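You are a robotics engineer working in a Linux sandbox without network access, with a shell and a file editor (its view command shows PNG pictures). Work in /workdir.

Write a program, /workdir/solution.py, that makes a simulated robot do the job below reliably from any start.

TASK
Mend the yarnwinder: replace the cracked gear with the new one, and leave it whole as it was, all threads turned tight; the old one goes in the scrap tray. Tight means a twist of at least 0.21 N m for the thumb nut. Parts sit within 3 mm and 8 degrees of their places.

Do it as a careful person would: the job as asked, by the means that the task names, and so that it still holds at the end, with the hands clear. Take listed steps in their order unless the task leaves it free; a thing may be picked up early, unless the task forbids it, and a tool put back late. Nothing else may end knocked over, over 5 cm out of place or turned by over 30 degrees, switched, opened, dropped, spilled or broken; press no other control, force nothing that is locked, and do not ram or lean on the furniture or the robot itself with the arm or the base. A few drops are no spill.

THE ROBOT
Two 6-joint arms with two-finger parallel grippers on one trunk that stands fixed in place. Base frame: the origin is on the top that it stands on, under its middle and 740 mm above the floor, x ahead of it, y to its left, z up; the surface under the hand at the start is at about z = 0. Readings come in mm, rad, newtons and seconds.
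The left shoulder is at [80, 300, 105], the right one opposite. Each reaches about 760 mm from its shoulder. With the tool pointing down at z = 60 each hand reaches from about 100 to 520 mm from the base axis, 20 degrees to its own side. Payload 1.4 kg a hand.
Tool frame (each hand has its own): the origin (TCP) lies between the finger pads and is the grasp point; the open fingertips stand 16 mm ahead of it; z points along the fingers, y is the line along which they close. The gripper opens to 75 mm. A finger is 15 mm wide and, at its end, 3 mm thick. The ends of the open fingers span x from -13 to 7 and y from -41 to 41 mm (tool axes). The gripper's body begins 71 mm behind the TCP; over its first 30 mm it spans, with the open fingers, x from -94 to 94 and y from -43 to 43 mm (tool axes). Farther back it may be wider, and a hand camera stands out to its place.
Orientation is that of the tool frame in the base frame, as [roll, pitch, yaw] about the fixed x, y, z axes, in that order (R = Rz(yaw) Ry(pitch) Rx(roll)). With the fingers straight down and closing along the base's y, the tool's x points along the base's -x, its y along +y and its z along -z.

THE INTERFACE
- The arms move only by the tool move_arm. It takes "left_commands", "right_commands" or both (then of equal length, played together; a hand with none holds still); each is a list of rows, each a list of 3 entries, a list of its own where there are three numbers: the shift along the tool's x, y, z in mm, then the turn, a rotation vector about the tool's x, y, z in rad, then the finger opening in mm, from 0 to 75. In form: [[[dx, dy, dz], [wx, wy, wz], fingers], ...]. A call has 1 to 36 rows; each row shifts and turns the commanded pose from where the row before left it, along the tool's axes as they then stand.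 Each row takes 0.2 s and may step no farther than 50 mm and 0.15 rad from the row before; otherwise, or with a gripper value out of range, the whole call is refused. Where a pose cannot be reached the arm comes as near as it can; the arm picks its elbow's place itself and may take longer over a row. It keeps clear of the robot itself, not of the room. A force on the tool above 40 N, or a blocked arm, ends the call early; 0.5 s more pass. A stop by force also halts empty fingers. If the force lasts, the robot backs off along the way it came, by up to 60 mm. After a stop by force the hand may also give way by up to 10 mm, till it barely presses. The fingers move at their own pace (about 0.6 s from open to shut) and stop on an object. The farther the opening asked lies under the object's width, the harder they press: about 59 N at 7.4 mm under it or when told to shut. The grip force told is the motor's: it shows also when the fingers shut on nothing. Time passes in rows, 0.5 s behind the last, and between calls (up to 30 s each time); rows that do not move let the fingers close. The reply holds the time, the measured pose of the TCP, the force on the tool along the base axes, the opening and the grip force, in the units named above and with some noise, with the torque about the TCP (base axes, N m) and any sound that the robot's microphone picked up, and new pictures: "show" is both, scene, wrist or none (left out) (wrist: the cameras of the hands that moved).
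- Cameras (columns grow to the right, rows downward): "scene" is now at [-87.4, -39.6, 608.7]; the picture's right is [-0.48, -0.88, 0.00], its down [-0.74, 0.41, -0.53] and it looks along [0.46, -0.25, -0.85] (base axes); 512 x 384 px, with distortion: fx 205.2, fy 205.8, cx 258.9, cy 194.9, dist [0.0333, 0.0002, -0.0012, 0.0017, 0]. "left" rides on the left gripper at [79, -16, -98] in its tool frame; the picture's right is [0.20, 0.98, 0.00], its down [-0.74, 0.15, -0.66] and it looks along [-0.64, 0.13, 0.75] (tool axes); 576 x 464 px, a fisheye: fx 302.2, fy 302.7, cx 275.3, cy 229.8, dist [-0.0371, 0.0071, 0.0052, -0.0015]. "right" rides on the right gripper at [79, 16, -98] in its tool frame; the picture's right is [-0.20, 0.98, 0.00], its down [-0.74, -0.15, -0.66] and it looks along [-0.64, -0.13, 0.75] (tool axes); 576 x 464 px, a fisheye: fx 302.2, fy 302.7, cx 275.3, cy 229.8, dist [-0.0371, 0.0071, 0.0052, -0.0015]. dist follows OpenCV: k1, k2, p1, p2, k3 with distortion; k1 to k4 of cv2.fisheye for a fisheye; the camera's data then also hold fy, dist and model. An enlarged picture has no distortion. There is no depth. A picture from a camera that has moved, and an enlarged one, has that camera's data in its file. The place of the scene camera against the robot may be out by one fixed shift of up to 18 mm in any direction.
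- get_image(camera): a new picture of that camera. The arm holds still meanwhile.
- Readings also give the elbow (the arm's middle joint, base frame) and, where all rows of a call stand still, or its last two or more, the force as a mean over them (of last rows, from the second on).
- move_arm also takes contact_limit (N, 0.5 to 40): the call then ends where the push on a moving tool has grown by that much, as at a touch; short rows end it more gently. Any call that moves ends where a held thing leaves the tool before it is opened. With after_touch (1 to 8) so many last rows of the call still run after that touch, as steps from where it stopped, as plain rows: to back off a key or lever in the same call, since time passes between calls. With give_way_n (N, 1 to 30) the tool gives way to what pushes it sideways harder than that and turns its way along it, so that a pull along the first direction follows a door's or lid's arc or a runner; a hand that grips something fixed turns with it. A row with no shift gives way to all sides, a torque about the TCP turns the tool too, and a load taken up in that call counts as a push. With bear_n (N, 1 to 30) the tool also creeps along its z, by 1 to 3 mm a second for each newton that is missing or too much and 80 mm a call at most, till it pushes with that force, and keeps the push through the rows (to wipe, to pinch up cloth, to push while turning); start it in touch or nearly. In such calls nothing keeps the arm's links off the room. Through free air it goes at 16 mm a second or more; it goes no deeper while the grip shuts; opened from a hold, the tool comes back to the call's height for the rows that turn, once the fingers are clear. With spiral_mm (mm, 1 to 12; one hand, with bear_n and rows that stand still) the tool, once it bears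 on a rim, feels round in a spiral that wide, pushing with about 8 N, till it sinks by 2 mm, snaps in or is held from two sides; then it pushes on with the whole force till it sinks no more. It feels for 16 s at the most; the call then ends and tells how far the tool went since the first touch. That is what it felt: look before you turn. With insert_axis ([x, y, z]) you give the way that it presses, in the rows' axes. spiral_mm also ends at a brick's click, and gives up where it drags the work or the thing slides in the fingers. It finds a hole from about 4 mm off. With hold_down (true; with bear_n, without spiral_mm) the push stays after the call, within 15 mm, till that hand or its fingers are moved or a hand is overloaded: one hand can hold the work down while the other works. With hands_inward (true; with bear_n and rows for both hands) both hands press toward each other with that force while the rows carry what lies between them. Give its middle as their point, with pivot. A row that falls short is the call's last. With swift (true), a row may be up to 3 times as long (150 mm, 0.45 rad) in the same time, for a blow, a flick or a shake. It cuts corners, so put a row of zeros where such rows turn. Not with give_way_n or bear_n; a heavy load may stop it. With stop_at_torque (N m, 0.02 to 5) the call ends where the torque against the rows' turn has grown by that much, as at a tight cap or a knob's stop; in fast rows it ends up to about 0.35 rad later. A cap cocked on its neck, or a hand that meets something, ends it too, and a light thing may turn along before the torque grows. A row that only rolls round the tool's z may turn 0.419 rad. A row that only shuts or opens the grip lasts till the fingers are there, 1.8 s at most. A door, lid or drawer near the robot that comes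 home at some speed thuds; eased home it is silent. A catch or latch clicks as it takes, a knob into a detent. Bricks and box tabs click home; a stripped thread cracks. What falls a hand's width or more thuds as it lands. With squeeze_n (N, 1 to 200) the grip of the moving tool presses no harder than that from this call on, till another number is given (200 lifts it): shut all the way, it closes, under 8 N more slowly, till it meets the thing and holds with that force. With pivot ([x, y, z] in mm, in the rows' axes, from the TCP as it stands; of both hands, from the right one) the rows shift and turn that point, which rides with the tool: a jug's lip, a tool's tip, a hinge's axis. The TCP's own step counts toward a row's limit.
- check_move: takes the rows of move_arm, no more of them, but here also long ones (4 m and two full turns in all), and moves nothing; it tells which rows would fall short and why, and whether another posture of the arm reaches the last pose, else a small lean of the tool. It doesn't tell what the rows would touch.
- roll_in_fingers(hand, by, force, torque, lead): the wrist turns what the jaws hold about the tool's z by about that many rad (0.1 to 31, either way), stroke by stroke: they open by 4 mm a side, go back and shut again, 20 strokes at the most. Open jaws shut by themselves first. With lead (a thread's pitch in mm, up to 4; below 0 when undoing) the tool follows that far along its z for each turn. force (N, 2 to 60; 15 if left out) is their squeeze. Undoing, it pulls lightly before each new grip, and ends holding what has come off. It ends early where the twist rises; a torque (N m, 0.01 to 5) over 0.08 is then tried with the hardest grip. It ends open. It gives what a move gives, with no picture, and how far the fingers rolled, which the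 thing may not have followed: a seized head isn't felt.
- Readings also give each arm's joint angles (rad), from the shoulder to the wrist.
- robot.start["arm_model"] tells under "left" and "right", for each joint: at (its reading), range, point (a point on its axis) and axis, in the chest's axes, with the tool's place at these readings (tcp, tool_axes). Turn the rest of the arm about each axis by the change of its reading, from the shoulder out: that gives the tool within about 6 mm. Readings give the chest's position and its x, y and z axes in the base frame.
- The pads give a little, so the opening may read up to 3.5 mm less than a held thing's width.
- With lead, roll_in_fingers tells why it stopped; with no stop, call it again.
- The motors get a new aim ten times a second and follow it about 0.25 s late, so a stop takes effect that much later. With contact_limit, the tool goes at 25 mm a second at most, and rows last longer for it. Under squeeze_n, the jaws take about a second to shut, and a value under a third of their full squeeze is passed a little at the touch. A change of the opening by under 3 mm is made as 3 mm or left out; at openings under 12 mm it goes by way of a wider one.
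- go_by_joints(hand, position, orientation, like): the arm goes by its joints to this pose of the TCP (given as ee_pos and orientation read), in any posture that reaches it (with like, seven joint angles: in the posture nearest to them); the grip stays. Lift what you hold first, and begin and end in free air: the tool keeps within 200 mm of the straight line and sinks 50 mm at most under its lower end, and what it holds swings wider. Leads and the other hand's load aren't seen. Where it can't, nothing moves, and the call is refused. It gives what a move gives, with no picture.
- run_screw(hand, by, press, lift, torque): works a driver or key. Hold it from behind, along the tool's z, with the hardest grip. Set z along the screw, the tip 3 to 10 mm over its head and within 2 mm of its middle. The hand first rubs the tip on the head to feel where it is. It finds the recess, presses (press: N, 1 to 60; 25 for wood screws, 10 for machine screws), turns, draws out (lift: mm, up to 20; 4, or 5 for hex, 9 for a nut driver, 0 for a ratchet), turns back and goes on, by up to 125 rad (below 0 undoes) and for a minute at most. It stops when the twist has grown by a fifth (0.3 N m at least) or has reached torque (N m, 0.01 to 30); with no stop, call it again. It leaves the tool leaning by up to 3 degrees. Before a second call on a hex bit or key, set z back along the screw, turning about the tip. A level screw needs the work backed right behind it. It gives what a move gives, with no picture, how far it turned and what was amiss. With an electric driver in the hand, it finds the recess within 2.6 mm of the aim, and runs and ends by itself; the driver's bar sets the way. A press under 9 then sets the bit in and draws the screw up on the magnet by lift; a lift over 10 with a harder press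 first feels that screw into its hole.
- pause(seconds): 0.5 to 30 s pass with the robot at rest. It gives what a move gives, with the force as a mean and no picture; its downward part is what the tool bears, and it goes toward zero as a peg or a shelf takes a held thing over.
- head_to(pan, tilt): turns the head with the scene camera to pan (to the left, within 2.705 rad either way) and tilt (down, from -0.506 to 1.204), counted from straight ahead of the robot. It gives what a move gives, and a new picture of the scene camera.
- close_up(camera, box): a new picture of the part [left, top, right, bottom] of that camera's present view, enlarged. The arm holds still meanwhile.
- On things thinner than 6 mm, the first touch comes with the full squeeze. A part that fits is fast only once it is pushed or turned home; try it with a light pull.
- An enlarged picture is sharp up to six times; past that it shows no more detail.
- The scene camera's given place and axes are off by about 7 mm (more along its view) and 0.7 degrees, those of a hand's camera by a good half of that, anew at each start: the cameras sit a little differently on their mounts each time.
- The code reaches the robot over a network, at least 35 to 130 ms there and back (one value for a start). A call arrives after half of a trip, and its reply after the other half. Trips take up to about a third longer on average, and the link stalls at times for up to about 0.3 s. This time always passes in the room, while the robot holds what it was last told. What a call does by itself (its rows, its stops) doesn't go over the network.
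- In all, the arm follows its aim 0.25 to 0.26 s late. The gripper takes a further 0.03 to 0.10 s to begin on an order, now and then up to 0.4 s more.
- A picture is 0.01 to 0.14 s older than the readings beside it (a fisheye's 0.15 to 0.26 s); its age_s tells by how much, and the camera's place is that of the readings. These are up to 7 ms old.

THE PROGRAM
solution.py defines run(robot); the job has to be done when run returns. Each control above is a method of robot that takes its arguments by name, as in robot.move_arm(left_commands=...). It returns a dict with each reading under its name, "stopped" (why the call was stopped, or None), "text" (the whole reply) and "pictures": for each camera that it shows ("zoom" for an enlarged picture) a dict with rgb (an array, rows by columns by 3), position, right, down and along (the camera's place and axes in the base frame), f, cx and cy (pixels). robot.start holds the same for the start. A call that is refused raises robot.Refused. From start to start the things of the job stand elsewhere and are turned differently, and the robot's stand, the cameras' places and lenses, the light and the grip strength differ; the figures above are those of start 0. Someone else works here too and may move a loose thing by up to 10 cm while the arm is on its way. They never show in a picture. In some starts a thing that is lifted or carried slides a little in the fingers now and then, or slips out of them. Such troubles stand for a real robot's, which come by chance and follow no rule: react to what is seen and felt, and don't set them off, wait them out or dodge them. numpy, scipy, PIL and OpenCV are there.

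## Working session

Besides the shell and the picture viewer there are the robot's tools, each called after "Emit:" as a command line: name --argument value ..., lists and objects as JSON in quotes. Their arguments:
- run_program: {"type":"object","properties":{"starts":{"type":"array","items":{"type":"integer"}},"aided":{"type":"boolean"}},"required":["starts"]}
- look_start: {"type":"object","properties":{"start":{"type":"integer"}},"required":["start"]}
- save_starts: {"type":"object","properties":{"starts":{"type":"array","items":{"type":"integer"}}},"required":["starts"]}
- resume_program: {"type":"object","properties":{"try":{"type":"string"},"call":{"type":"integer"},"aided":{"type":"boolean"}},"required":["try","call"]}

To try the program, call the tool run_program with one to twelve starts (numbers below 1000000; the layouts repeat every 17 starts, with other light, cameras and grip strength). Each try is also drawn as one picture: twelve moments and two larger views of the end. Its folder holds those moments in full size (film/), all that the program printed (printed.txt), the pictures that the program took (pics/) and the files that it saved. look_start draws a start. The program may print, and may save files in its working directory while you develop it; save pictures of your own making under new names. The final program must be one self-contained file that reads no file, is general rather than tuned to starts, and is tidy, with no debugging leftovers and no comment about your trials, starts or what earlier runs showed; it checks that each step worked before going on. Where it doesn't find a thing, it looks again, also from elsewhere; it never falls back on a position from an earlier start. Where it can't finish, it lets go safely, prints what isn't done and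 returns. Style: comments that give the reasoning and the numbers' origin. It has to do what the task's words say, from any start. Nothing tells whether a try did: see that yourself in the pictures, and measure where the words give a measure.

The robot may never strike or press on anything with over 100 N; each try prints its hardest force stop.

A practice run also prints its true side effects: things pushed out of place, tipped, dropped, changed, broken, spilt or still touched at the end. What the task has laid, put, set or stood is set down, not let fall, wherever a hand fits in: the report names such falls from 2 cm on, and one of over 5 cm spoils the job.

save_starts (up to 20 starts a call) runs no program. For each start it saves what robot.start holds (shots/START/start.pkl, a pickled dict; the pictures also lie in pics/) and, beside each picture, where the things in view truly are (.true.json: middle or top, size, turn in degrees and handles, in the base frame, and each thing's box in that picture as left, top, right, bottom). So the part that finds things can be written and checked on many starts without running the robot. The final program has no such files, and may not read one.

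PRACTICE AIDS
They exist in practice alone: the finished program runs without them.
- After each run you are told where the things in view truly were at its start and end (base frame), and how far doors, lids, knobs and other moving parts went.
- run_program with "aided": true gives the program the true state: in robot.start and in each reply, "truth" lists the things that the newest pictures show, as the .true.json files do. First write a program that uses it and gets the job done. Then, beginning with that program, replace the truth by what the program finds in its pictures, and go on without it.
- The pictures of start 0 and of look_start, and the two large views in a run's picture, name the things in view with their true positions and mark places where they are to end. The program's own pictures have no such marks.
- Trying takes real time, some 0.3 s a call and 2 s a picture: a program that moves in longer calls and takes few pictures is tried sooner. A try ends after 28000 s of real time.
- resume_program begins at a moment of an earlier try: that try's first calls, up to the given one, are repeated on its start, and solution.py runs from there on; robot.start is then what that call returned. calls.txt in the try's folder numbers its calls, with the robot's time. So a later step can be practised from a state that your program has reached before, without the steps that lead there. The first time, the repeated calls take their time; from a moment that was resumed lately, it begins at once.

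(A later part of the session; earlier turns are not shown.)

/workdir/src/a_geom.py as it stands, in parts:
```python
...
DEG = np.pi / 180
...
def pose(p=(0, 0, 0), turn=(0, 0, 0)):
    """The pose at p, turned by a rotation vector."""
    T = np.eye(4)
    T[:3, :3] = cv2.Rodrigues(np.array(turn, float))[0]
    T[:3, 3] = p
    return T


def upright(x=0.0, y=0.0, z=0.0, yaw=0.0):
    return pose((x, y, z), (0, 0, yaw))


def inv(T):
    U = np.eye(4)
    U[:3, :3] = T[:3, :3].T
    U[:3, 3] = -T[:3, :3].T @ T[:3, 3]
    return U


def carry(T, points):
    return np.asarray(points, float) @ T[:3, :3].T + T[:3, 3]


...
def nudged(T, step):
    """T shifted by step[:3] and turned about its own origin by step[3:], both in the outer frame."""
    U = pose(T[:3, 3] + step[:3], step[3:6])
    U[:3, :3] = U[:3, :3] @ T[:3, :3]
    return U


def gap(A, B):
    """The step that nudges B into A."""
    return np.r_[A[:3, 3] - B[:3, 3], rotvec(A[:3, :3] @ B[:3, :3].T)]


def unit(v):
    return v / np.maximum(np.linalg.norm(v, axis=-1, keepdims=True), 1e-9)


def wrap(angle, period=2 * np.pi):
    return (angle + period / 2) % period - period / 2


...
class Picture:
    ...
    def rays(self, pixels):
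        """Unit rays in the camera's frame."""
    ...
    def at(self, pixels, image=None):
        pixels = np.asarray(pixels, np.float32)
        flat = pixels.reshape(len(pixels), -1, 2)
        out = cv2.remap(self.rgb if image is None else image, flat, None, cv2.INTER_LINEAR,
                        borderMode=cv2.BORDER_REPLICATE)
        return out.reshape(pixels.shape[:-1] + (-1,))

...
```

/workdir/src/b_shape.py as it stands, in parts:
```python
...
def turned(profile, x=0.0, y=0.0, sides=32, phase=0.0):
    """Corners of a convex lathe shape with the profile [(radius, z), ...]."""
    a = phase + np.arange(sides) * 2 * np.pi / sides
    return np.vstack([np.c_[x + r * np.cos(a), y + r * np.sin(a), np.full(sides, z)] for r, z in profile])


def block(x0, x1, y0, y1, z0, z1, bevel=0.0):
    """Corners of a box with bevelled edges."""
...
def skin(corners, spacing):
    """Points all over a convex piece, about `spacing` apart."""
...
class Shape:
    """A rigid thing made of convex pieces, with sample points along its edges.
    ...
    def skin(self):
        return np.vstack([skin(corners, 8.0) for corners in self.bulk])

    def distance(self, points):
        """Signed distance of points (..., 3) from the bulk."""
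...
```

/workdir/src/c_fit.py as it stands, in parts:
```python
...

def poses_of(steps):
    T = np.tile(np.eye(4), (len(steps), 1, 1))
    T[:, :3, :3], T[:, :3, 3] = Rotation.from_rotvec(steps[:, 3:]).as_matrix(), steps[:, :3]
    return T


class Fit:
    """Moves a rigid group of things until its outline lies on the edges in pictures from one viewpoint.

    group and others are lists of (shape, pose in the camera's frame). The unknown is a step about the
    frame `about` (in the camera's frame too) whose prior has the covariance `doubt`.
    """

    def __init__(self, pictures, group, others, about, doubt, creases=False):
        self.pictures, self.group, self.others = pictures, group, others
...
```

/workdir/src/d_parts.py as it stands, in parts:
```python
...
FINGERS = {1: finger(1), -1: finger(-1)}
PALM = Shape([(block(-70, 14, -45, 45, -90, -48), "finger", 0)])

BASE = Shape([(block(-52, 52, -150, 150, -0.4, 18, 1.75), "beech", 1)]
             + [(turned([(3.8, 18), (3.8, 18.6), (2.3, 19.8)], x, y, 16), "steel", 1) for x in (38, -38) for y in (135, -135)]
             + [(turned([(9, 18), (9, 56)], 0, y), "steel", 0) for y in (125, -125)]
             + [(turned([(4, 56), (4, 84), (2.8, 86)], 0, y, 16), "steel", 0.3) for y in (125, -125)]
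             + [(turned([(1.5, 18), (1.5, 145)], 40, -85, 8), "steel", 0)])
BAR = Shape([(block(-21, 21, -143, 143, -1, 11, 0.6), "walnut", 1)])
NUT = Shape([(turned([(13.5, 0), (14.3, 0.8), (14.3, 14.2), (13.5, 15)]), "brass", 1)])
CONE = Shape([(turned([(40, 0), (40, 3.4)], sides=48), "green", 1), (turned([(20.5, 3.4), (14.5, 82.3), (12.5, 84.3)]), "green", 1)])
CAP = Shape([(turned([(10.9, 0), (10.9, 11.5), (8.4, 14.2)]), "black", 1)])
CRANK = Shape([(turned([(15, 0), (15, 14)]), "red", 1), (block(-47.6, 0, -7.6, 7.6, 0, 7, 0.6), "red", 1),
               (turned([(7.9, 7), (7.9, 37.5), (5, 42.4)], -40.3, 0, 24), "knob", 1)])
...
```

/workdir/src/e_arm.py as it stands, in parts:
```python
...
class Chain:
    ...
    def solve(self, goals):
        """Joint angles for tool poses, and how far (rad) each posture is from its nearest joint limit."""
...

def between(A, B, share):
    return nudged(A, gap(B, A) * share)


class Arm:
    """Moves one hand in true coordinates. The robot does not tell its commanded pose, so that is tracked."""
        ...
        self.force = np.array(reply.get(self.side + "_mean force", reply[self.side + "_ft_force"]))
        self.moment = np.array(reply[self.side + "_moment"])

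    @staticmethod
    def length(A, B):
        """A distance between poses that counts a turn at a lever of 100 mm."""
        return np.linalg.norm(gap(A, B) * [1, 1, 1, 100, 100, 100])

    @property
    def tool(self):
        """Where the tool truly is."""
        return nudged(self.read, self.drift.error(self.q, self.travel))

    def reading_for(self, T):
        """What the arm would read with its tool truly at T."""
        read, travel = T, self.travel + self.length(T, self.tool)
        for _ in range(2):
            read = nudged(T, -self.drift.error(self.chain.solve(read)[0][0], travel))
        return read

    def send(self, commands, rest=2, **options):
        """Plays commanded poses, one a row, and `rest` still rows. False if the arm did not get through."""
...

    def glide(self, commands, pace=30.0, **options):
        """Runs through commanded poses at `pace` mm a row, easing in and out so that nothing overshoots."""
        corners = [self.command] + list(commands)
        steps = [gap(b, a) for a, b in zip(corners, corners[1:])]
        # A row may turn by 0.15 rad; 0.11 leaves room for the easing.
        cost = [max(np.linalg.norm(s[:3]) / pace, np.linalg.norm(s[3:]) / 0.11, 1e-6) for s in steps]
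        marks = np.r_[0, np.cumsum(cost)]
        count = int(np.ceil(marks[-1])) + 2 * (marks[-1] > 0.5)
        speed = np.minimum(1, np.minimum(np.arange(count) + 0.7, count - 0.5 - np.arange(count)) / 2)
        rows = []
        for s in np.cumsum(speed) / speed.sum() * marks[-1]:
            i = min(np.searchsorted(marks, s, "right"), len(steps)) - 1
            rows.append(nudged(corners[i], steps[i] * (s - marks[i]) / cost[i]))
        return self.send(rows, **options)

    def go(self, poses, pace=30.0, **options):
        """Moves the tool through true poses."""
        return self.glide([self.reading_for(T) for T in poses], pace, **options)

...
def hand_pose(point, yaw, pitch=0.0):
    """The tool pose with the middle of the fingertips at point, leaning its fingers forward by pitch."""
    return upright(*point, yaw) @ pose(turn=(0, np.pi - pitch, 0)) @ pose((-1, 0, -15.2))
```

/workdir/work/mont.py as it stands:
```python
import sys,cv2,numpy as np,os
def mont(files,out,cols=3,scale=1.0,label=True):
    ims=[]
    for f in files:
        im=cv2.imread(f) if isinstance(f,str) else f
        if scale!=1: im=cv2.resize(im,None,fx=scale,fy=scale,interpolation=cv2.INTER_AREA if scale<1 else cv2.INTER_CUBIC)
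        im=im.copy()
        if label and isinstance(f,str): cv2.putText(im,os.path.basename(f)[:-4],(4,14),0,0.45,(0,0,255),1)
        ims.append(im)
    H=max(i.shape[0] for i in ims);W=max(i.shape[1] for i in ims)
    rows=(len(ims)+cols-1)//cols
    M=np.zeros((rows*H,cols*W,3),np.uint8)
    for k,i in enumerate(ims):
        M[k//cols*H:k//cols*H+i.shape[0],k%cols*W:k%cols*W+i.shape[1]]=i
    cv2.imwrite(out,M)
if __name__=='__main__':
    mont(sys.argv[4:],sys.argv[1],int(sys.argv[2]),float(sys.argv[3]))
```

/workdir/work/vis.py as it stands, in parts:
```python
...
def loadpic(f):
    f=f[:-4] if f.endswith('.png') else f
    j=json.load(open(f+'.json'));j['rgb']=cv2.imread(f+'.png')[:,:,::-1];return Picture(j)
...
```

View /workdir/work/a.png

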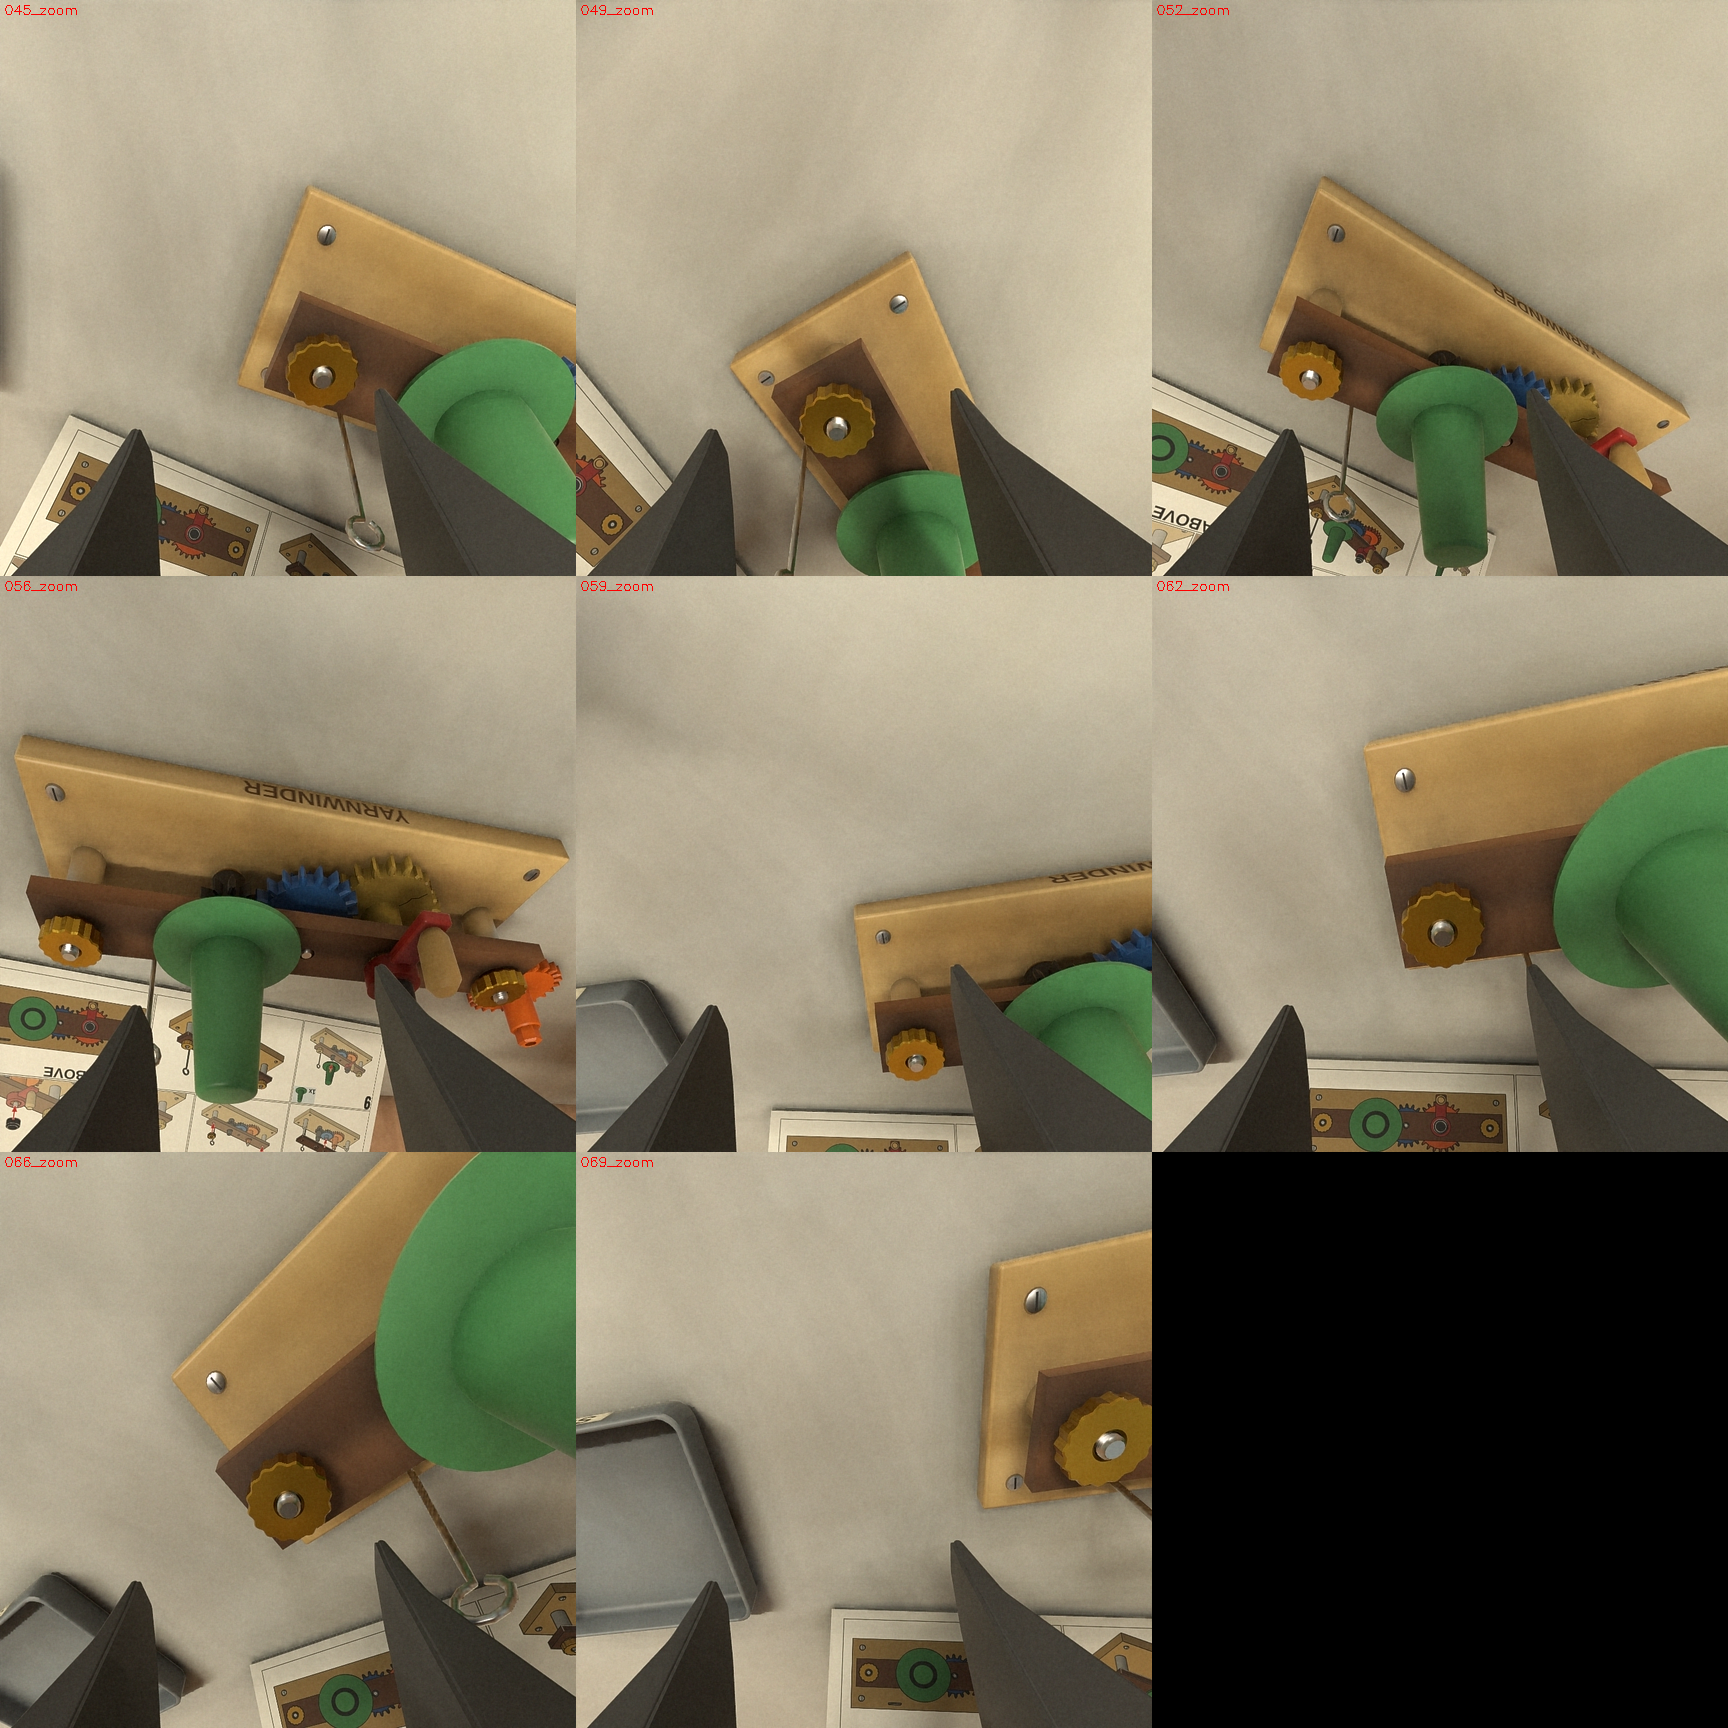

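```bash
cd /workdir && cat work/bundle.py; cat work/wind.py | head -60
```

```text
from vis import *
from scipy.spatial import cKDTree
def bundle(builders,D,free,views,theta,sig,reaches=(8,6,4,3,3),creases=False,dsig=3.0,verbose=True,theta0=None):
    """builders: {key: fn(D)->Shape}; views: list of (pic, fn(theta)->[(key,T)], idx, usekeys)"""
    D=dict(D);D0=dict(D);theta=np.array(theta,float);theta0=theta.copy() if theta0 is None else theta0;nf=len(free);n=nf+len(theta)
    for reach in reaches:
        shapes={k:b(D) for k,b in builders.items()}
        pert={}
        for j,p in enumerate(free):
            for k,b in builders.items():
                if p not in getattr(b,'uses',free): continue
                s=b({**D,p:D[p]+0.02})
                if s.corners.shape==shapes[k].corners.shape and np.allclose(s.corners,shapes[k].corners) and np.allclose(s.point.sum(0),shapes[k].point.sum(0)): continue
                pert[j,k]=(s,cKDTree(s.point))
        H=np.zeros((n,n));g=np.zeros(n);st=[]
        for pic,fn,idx,use in views:
            th=fn(theta);things=[(shapes[k],T) for k,T in th];thp=[fn(theta+np.eye(len(theta))[i]*sig[i]*1e-3) for i in idx];good=tot=1e-9
            for m,(k,T) in enumerate(th):
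                if use and k not in use: continue
                o=Outline(pic,things,m,creases)
                if len(o.point)<2: continue
                o.match(T,reach);r=o.misfit(T);J=np.zeros((len(r),n));P=o.point.copy()
                for i,tp in zip(idx,thp): J[:,nf+i]=(o.misfit(tp[m][1])-r)/(sig[i]*1e-3)
                for j in range(nf):
                    if (j,k) in pert:
                        s,tree=pert[j,k];dd,ii=tree.query(P);o.point=np.where(dd[:,None]<0.1,s.point[ii],P);J[:,j]=(o.misfit(T)-r)/0.02;o.point=P
                w=o.weight*o.found/(1+(r/(reach/3))**2)**2
                H+=J.T@(J*w[:,None]);g+=J.T@(w*r);good+=(o.weight*o.found*(abs(r)<1)).sum();tot+=o.weight.sum()
            st.append(good/tot)
        H*=0.3;g*=0.3
        pr=np.r_[np.full(nf,1/dsig**2),1/np.array(sig)**2];dev=np.r_[[D[p]-D0[p] for p in free],theta-theta0]
        cov=np.linalg.inv(H+np.diag(pr));step=-cov@(g+pr*dev)
        for j,p in enumerate(free): D[p]+=step[j]
        theta+=step[nf:]
    if verbose:
        print('inliers',np.array(st));print(', '.join('%s=%.2f(%.2f)'%(p,D[p],cov[j,j]**.5) for j,p in enumerate(free)))
    return D,theta
def uses(*names):
    def f(b): b.uses=' '.join(names).split();return b
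    return f
from bundle import *
from fing import finger,mount
import model0
FD=dict(z0=15.2,n0=6.6,f0=-5,t0=2.7,u0=2.,z1=-10.3,n1=6.3,f1=-27.4,t1=7.4,u1=4,z2=-54.4,n2=6.6,f2=-48,t2=25.5,u2=10,i0=0,i1=.5,i2=4)
FA,FB,HB=finger(FD,1),finger(FD,-1),Shape([(block(-70,14,-45,45,-90,-48),'finger',0)])
G=lambda d:type('G',(),d)
D=dict(px=50,py=150,pz=18,pb=1.2,pb0=0,sx=38,sy=137,sr=4.0,sh=1.8,post=9,stud=4,studz=86,studt=2.8,studc=2,bx=21,by=143,bz0=56,bz1=67,bb=0.5,
  nr=14.6,nz0=67,nz1=82,nb=.8,cr=40,cz0=70,cz1=74,cr0=19,cr1=15,cz=155,cb=2,capr=11,capz=100,capb=2.5,capc=2.5,hr=15,hz0=70,hz1=84,kw=8,kl=48,kz=77,kx=38,kr=8.5,kt=113,kb=4,kc=3,kyaw=0,
  groot=32.5,gtip=38.5,gz0=21,gz1=29,gph=0,dz0=31,dz1=39,droot=26.5,dtip=32.5,dph=0,wx=40,wy=-85,wz=145,gy=52,cy=-45)
@uses('px py pz pb pb0 sx sy sr sh stud studz studt studc wx wy post')
def base(d):
    g=G(d);return Shape([(block(-g.px,g.px,-g.py,g.py,g.pb0,g.pz,g.pb),'beech',1)]
      +[(turned([(g.sr,g.pz),(g.sr,g.pz+0.6),(g.sr*.6,g.pz+g.sh)],a*g.sx,b*g.sy,16),'steel',1) for a in(1,-1) for b in(1,-1)]
      +[(turned([(g.post,g.pz),(g.post,56)],0,b*125),'steel',0) for b in(1,-1)]
      +[(turned([(g.stud,56),(g.stud,g.studz-g.studc),(g.studt,g.studz)],0,b*125,16),'steel',0.3) for b in(1,-1)]
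      +[(turned([(1.5,g.pz),(1.5,g.wz)],g.wx,g.wy,8),'steel',0.01)])
@uses('bx by bz0 bz1 bb')
def bar(d): g=G(d);return Shape([(block(-g.bx,g.bx,-g.by,g.by,g.bz0,g.bz1,g.bb),'walnut',1)])
@uses('nr nz0 nz1 nb')
def nut(d): g=G(d);return Shape([(turned([(g.nr-g.nb,g.nz0),(g.nr,g.nz0+g.nb),(g.nr,g.nz1-g.nb),(g.nr-g.nb,g.nz1)]),'brass',1)])
@uses('cr cz0 cz1 cr0 cr1 cz cb cy')
def cone(d): g=G(d);return Shape([(turned([(g.cr,g.cz0),(g.cr,g.cz1)],0,g.cy,sides=48),'green',1),(turned([(g.cr0,g.cz1),(g.cr1,g.cz-g.cb),(g.cr1-g.cb,g.cz)],0,g.cy),'green',1)])
@uses('capr capz capb capc gy')
def cap(d): g=G(d);return Shape([(turned([(g.capr,85),(g.capr,g.capz-g.capb),(g.capr-g.capc,g.capz)],0,g.gy),'black',1)])
@uses('hr hz0 hz1 kw kl kz kx kr kt kb kc gy kyaw')
def crank(d):
    g=G(d);T=upright(0,g.gy,0,g.kyaw*DEG);return Shape([(carry(T,c),m,1) for c,m in [(turned([(g.hr,g.hz0),(g.hr,g.hz1)]),'red'),(block(-g.kl,0,-g.kw,g.kw,g.hz0,g.kz,.6),'red'),(turned([(g.kr,g.kz),(g.kr,g.kt-g.kb),(g.kr-g.kc,g.kt)],-g.kx,0,24),'knob')]])
gear=uses('')(lambda d:Shape([(turned([(37,20),(37,30)],0,52),'ochre',0),(turned([(10,30),(10,70)],0,52),'ochre',0),(turned([(31,30),(31,41)]),'blue',0),(turned([(15,20),(15,56)],0,-45),'black',0)]))
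B=dict(base=base,bar=bar,nut=nut,cone=cone,cap=cap,crank=crank,gear=gear,fa=uses('')(lambda d:FA),fb=uses('')(lambda d:FB),hb=uses('')(lambda d:HB))
MT={'left':nudged(mount('left'),np.array([-2.4,3.6,2.6,0,0,0])),'right':nudged(mount('right'),np.array([-2.9,-.6,2.4,0,0,0]))}
def view(pic,C,k,side=None,w=75):
    def fn(th):
        Ci=inv(nudged(C,th[6*k:6*k+6]));t=[(n,Ci) for n in ('base','bar','cone','cap','crank','gear')]+[('nut',Ci@upright(0,y)) for y in (125,-125)]
        if side: Xi=inv(MT[side]);t+=[('fa',Xi@pose((0,w/2,0))),('fb',Xi@pose((0,-w/2,0))),('hb',Xi)]
        return t
    return (pic,fn,list(range(6*k,6*k+6)),('base','bar','cone','cap','crank','nut'))
if __name__=='__main__':
    d=pickle.load(open('runs/005_start5/log.pkl','rb'));Cs=pickle.load(open('work/c005.pkl','rb'));views=[]
    for i,l in enumerate(d['log']): views.append(view(Picture(l['pic']),Cs[i//2],i//2,l['cam']))
    p=loadpic('runs/003_start5/pics/008_zoom');C=model0.fitcam(p,model0.build(model0.D),inv(upright(320,20))@p.read)[0];k=len(Cs);Cs.append(C)
    for n in ('008','009','010'): views.append(view(loadpic('runs/003_start5/pics/%s_zoom'%n),C,k))
    sig=([10]*3+[3*DEG]*3)*(k+1)
    free='px py pz pb pb0 sx sy sr bx bz0 bb nr nz1 cr cz0 cz1 cr0 cr1 cz cb cy capr capz capb hr hz0 hz1 kw kl kz kx kr kt kb gy kyaw studz wx wy'.split()
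    Dn,th=bundle(B,D,free,views,np.zeros(6*k+6),sig,reaches=(7,5,4,3,3,3))
    Cs=[nudged(C,th[6*i:6*i+6]) for i,C in enumerate(Cs)]
    pickle.dump((Dn,Cs),open('work/wind.pkl','wb'))
    sh={k:b(Dn) for k,b in B.items()}
    mont([draw(v[0],[(sh[k],T) for k,T in v[1](th)],1.3,False)[:520] for v in [views[i] for i in (9,17,35,41)]],'work/a.png',2)
```

```bash
cd /workdir && cat > work/t2.py <<'E'
exec(open('/workdir/work/vis.py').read())
Dn,Cs=pickle.load(open('work/wind.pkl','rb'));d=pickle.load(open('runs/005_start5/log.pkl','rb'))
print({k:round(float(v),2) for k,v in Dn.items()})
z=sorted(glob.glob('runs/005_start5/pics/*zoom.png'));idx={f.split('/')[-1][:3]:i for i,f in enumerate(z)}
def tri(obs):
    A=np.zeros((3,3));b=np.zeros(3);L=[]
    for n,u,v in obs:
        C=Cs[idx[n]];r=C[:3,:3]@loadpic(z[idx[n]]).rays([[u,v]])[0];P=np.eye(3)-np.outer(r,r);A+=P;b+=P@C[:3,3];L.append((P,C[:3,3]))
    x=np.linalg.solve(A,b);return x,[round(np.linalg.norm(P@(x-c)),1) for P,c in L]
print('ring centre',tri([('045',365,533),('052',1338-1152,504),('066',484,1598-1152)]))
print('stem top',tri([('045',359,514),('052',1341-1152,489),('066',470,1577-1152)]))
print('ring top',tri([('045',371,550),('052',1336-1152,520),('066',497,1619-1152)]))
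E
python3 work/t2.py
```

```text
{'px': 51.96, 'py': 149.96, 'pz': 17.85, 'pb': 1.75, 'pb0': -0.4, 'sx': 38.16, 'sy': 135.0, 'sr': 3.76, 'sh': 1.8, 'post': 9.0, 'stud': 4.0, 'studz': 85.74, 'studt': 2.8, 'studc': 2.0, 'bx': 20.94, 'by': 143.0, 'bz0': 54.52, 'bz1': 67.0, 'bb': 0.64, 'nr': 13.8, 'nz0': 67.0, 'nz1': 81.91, 'nb': 0.8, 'cr': 39.89, 'cz0': 70.09, 'cz1': 73.37, 'cr0': 20.46, 'cr1': 14.51, 'cz': 154.04, 'cb': 2.0, 'capr': 10.87, 'capz': 98.88, 'capb': 2.68, 'capc': 2.5, 'hr': 15.0, 'hz0': 69.38, 'hz1': 83.3, 'kw': 7.63, 'kl': 47.61, 'kz': 76.87, 'kx': 40.34, 'kr': 7.87, 'kt': 112.07, 'kb': 4.89, 'kc': 3.0, 'kyaw': 0.16, 'groot': 32.5, 'gtip': 38.5, 'gz0': 21.0, 'gz1': 29.0, 'gph': 0.0, 'dz0': 31.0, 'dz1': 39.0, 'droot': 26.5, 'dtip': 32.5, 'dph': 0.0, 'wx': 40.08, 'wy': -85.07, 'wz': 145.0, 'gy': 52.07, 'cy': -45.36}
ring centre (array([ 45.47, -86.61, 115.81]), [np.float64(0.6), np.float64(0.8), np.float64(0.3)])
stem top (array([ 45.22, -86.91, 105.42]), [np.float64(0.3), np.float64(0.4), np.float64(0.3)])
ring top (array([ 44.37, -86.65, 126.18]), [np.float64(0.7), np.float64(1.2), np.float64(0.6)])
```

```bash
cd /workdir && python3 - <<'E'
s=open('src/d_parts.py').read()
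s=s.replace('''PALM = Shape([(block(-70, 14, -45, 45, -90, -48), "finger", 0)])
''','''PALM = Shape([(block(-70, 14, -45, 45, -90, -48), "finger", 0)])
# The body as the task gives it, the slab that carries the fingers, the camera, and the wrist on its roll axis.
BODY = np.vstack([skin(block(-94, 94, -43, 43, -101, -71), 14), skin(block(-85, 10, -43, 43, -71, -55), 10),
                  skin(block(60, 105, -40, 40, -135, -90), 20), skin(turned([(45, -100), (45, -230)], -44, 0, 12), 25)])


def hand_skin(opening):
    return np.vstack([BODY] + [FINGERS[s].skin + (0, s * opening / 2, 0) for s in (1, -1)])

''')
s=s.replace('''             + [(turned([(1.5, 18), (1.5, 145)], 40, -85, 8), "steel", 0)])''','''             + [(turned([(4, 18), (4, top)], 0, y, 16), "steel", 0) for y, top in ((52, 96), (0, 67), (-45, 96))]
             + [(turned([(1.5, 18), (1.5, 105)], 45, -86.7, 8), "steel", 0), (turned([(11, 105), (11, 127)], 45, -86.7, 12), "steel", 0)])''')
i=s.index('TRAIN =')
s=s[:i]+'''

def big_gear(material):
    return Shape([(turned([(36, 0), (36, 10)]), material, 0.2), (turned([(10, 10), (10, 50)]), material, 1), (turned([(8, 50), (8, 64)]), material, 0.3)])


OLD_GEAR, NEW_GEAR = big_gear("ochre"), big_gear("orange")
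DOUBLE = Shape([(turned([(16, 0), (16, 11)]), "blue", 0), (turned([(31, 11), (31, 21)]), "blue", 0.3), (turned([(9, 21), (9, 35)]), "blue", 1)])
PINION = Shape([(turned([(16, 10), (16, 22)]), "black", 0), (turned([(10, 0), (10, 50)]), "black", 0), (turned([(8, 50), (8, 64)]), "black", 0)])
TRAY = Shape([(block(-65, 65, -75, 75, 0, 4), "slate", 1)]
             + [(block(x - 2, x + 2, -75, 75, 0, 28), "slate", 1) for x in (-63, 63)]
             + [(block(-65, 65, y - 2, y + 2, 0, 28), "slate", 1) for y in (-73, 73)])
LEAFLET = Shape([(block(0, 3, -210, 210, 0, 298), "table", 1)])
LEAN = pose(turn=(0, 27.5 * DEG, 0))
STAND = Shape([(turned([(55, 0), (55, 600)], 10, 0, 12), "finger", 0)]
              + [(block(28, 100, y - 103, y + 103, 0, 8), "finger", 0) for y in (300, -300)]
              + [(turned([(55, 0), (55, 170)], 65, y, 12), "finger", 0) for y in (300, -300)])
'''
open('src/d_parts.py','w').write(s)

s=open('src/e_arm.py').read()
i=s.index('    def glide(');j=s.index('    def go(')
s=s[:i]+'''    def glide(self, commands, pace=30.0, **options):
        """Runs to each commanded pose at `pace` mm a row, easing in and out so that no corner is cut."""
        rows = []
        for start, end in zip([self.command] + commands, commands):
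            step = gap(end, start)
            # A row may turn by 0.15 rad; 0.11 leaves room for the easing.
            cost = max(np.linalg.norm(step[:3]) / pace, np.linalg.norm(step[3:]) / 0.11, 1e-6)
            count = int(np.ceil(cost)) + 2 * (cost > 0.5)
            speed = np.minimum(1, np.minimum(np.arange(count) + 0.7, count - 0.5 - np.arange(count)) / 2)
            rows += [nudged(start, step * share) for share in np.cumsum(speed) / speed.sum()]
        return self.send(rows, **options)

'''+s[j:]
s=s.replace('''def between(A, B, share):
    return nudged(A, gap(B, A) * share)


''','')
open('src/e_arm.py','w').write(s)

s=open('src/a_geom.py').read()
s=s.replace('''def unit(v):''','''def raised(T, height):
    return pose((0, 0, height)) @ T


def poses_of(steps):
    T = np.tile(np.eye(4), (len(steps), 1, 1))
    T[:, :3, :3], T[:, :3, 3] = Rotation.from_rotvec(steps[:, 3:]).as_matrix(), steps[:, :3]
    return T


def nudged_all(poses, steps):
    """As nudged, for many poses, many steps or both."""
    moves = poses_of(np.atleast_2d(steps))
    T = moves @ poses
    T[:, :3, 3] = poses[..., :3, 3] + moves[:, :3, 3]
    return T


def unit(v):''')
open('src/a_geom.py','w').write(s)
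s=open('src/c_fit.py').read()
i=s.index('def poses_of');j=s.index('class Fit')
s=s[:i]+s[j:]
open('src/c_fit.py','w').write(s)
E
cat > src/f_plan.py <<'E'


# ---------------------------------------------------------------- keeping clear

AMPLE = 30.0  # more room than this makes no difference
YAWS = np.arange(-180, 180, 10) * DEG


class Trouble(Exception):
    """A step went wrong; the text says how."""


class Thing:
    def __init__(self, name, shape, T):
        self.name, self.shape, self.pose = name, shape, T


def clearance(poses, points, things):
    """For each tool pose: the least distance from points that ride with the tool to the things."""
    P = points @ poses[:, :3, :3].transpose(0, 2, 1) + poses[:, None, :3, 3]
    room = np.full(len(poses), AMPLE)
    x, y, z = np.moveaxis(P, -1, 0)
    for thing in things:
        corners = carry(thing.pose, thing.shape.corners)
        low, high = corners.min(0) - AMPLE, corners.max(0) + AMPLE
        near = np.nonzero((z < high[2]) & (x > low[0]) & (x < high[0]) & (y > low[1]) & (y < high[1]))
        np.minimum.at(room, near[0], thing.shape.distance(carry(inv(thing.pose), P[near])))
    return room


def lowest(poses, points):
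    return (poses[:, 2, :3] @ points.T).min(1) + poses[:, 2, 3]


def route(arm, goal, things, points, level=False):
    """Corner poses of a clear way to the goal: the shortest of a lazily checked road map, with a fine for
    tight places. With level, the tool only turns about the vertical on the way."""
    start, rng = arm.tool, np.random.default_rng(0)
    ends = np.array([start, goal])
    errors = [gap(start, arm.read), gap(goal, arm.reading_for(goal))]

    def judge(poses):
        """Room to the things and the table, and the joints' room (rad)."""
        apart = np.linalg.norm(poses[:, None, :3, 3] - ends[:, :3, 3], axis=2) + 1e-6
        joints = arm.chain.solve(nudged_all(poses, -(apart[:, ::-1] / apart.sum(1, keepdims=True)) @ errors))[1]
        return np.minimum(clearance(poses, points, things), lowest(poses, points)), joints

    nodes = [raised(T, height) for T in ends for height in (20, 45, 80, 120)]
    for k in range(90):
        T, share = ends[k % 2], rng.random() ** 2 * (1 if k % 2 == 0 else -1) % 1
        p = start[:3, 3] + share * (goal - start)[:3, 3] + rng.normal(0, 15 + k, 3) * (1, 1, 0)
        p[2] = rng.uniform(ends[:, 2, 3].min(), 230)
        swing = wrap(arm.bearing(p) - arm.bearing(T[:3, 3])) + rng.normal(0, 0.005 * k)
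        lean = pose(turn=(0, 0 if level else -rng.uniform(0, 30) * DEG, 0))
        nodes.append(upright(*p, swing) @ pose(-T[:3, 3]) @ T @ lean)
    room, joints = judge(np.array(nodes))
    nodes = np.concatenate([ends, np.array(nodes)[(room > 10) & (joints > 0.05)]])
    room, joints = judge(ends)
    least_room, least_joints = min(6, room.min() - 1.5), min(0.02, joints.min() - 0.01)

    flat = np.c_[nodes[:, :3, 3], 70 * nodes[:, :3, :3].reshape(-1, 9)]
    length = np.linalg.norm(flat[:, None] - flat, axis=2)
    cost, checked = 1.4 * length + 60, np.zeros(length.shape, bool)
    for attempt in range(120):
        # Toward the end, only ways that are known to be clear are left.
        total, before = dijkstra(np.where(checked | (attempt < 119), cost, np.inf), indices=1, return_predecessors=True)
        if np.isinf(total[0]):
            break
        path = [0]
        while path[-1] != 1:
            path.append(before[path[-1]])
        fresh = [(a, b) for a, b in zip(path, path[1:]) if not checked[a, b]]
        if not fresh:
            return list(nodes[path[1:]])
        for a, b in fresh:
            shares = np.linspace(0, 1, int(length[a, b] / 8) + 2)
            room, joints = judge(nudged_all(nodes[a], np.outer(shares, gap(nodes[b], nodes[a]))))
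            fine = 12 * (np.maximum(0, 1 - room / 22) ** 2).mean()
            clear = room.min() > least_room and joints.min() > least_joints
            cost[a, b] = cost[b, a] = length[a, b] * (1 + fine) + 60 if clear else np.inf
            checked[a, b] = checked[b, a] = True
    raise Trouble("there is no clear way for the %s hand" % arm.side)
E
python3 - <<'E'
s=open('/workdir/src/e_arm.py').read()
s=s.replace('''    @property
    def tool(self):''','''    def bearing(self, point):
        """The direction of a point from the arm's foot."""
        return np.arctan2(*(point - self.chain.point[0])[1::-1])

    @property
    def tool(self):''')
open('/workdir/src/e_arm.py','w').write(s)
E
cat > work/t3.py <<'E'
exec(open('/workdir/work/vis.py').read())
import time
class R: pass
def world(n):
    s=pickle.load(open(f'shots/{n}/start.pkl','rb'))
    t=json.load(open(glob.glob(f'shots/{n}/pics/*scene.true.json')[0]));t=t if isinstance(t,list) else t.get('things',t)
    d={x['name']:x for x in t};W=upright(*d['bridge bar']['centre'][:2])
    L=upright(*d['leaflet']['centre'][:2],0,(d['leaflet']['yaw']+90)*DEG)@pose((-96.5,0,0))@LEAN
    th=[Thing('base',BASE,W),Thing('bar',BAR,W@upright(0,0,56)),Thing('n',NUT,W@upright(0,125,67)),Thing('n',NUT,W@upright(0,-125,67)),Thing('cone',CONE,W@upright(0,-45,70)),Thing('cap',CAP,W@upright(0,52,85)),Thing('crank',CRANK,W@upright(0,52,70)),Thing('leaf',LEAFLET,L),Thing('stand',STAND,np.eye(4)),Thing('tray',TRAY,W@upright(40,-370)),Thing('new',NEW_GEAR,upright(*d['new gear']['centre'][:2]))]
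    r=R();r.start=s;return r,W,th
if __name__=='__main__':
  print(len(hand_skin(75)),len(BAR.skin),len(CONE.skin))
  for n in range(17):
    r,W,th=world(n)
    for side in ('right','left'):
        a=Arm(r,side);pts=hand_skin(75)
        c=[(t.name,round(float(clearance(a.tool[None],pts,[t])[0]))) for t in th]
        sg=1 if side=='left' else -1
        g=hand_pose((60+200*np.cos(.8),sg*(300+200*np.sin(.8)),140),sg*.8,10*DEG)
        t=time.time()
        try: p=route(a,g,th,pts);res=[(T[:3,3].round().tolist(),round(np.arccos(-T[2,2])/DEG)) for T in p[:-1]]
        except Trouble as e: res=e
        print(n,side,[x for x in c if x[1]<30],'%.2f'%(time.time()-t),res)
E
python3 work/t3.py
```

```text
868 518 319
0 right [('base', 27)] 0.04 []
0 left [] 0.04 []
1 right [('base', 27)] 0.03 []
1 left [] 0.04 []
2 right [] 0.04 []
2 left [] 0.04 []
3 right [('base', 18)] 0.31 [([327.0, -404.0, 169.0], 40)]
3 left [] 0.04 []
4 right [] 0.04 []
4 left [] 0.04 []
5 right [] 0.04 []
5 left [] 0.04 []
6 right [('base', 18)] 0.28 [([346.0, -368.0, 136.0], 15)]
6 left [] 0.04 []
7 right [('leaf', 25)] 0.03 []
7 left [] 0.04 []
8 right [] 0.04 []
8 left [] 0.04 []
9 right [] 0.04 []
9 left [] 0.04 []
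10 right [('base', 21), ('leaf', 25)] 0.03 []
10 left [] 0.04 []
11 right [] 0.03 []
11 left [] 0.04 []
12 right [('base', 20)] 0.10 [([344.0, -343.0, 154.0], 3)]
12 left [] 0.04 []
13 right [] 0.03 []
13 left [] 0.04 []
14 right [('leaf', 16)] 0.04 []
14 left [] 0.04 []
15 right [('leaf', 23)] 0.04 []
15 left [] 0.04 []
16 right [] 0.04 []
16 left [('leaf', 20)] 0.04 []
```

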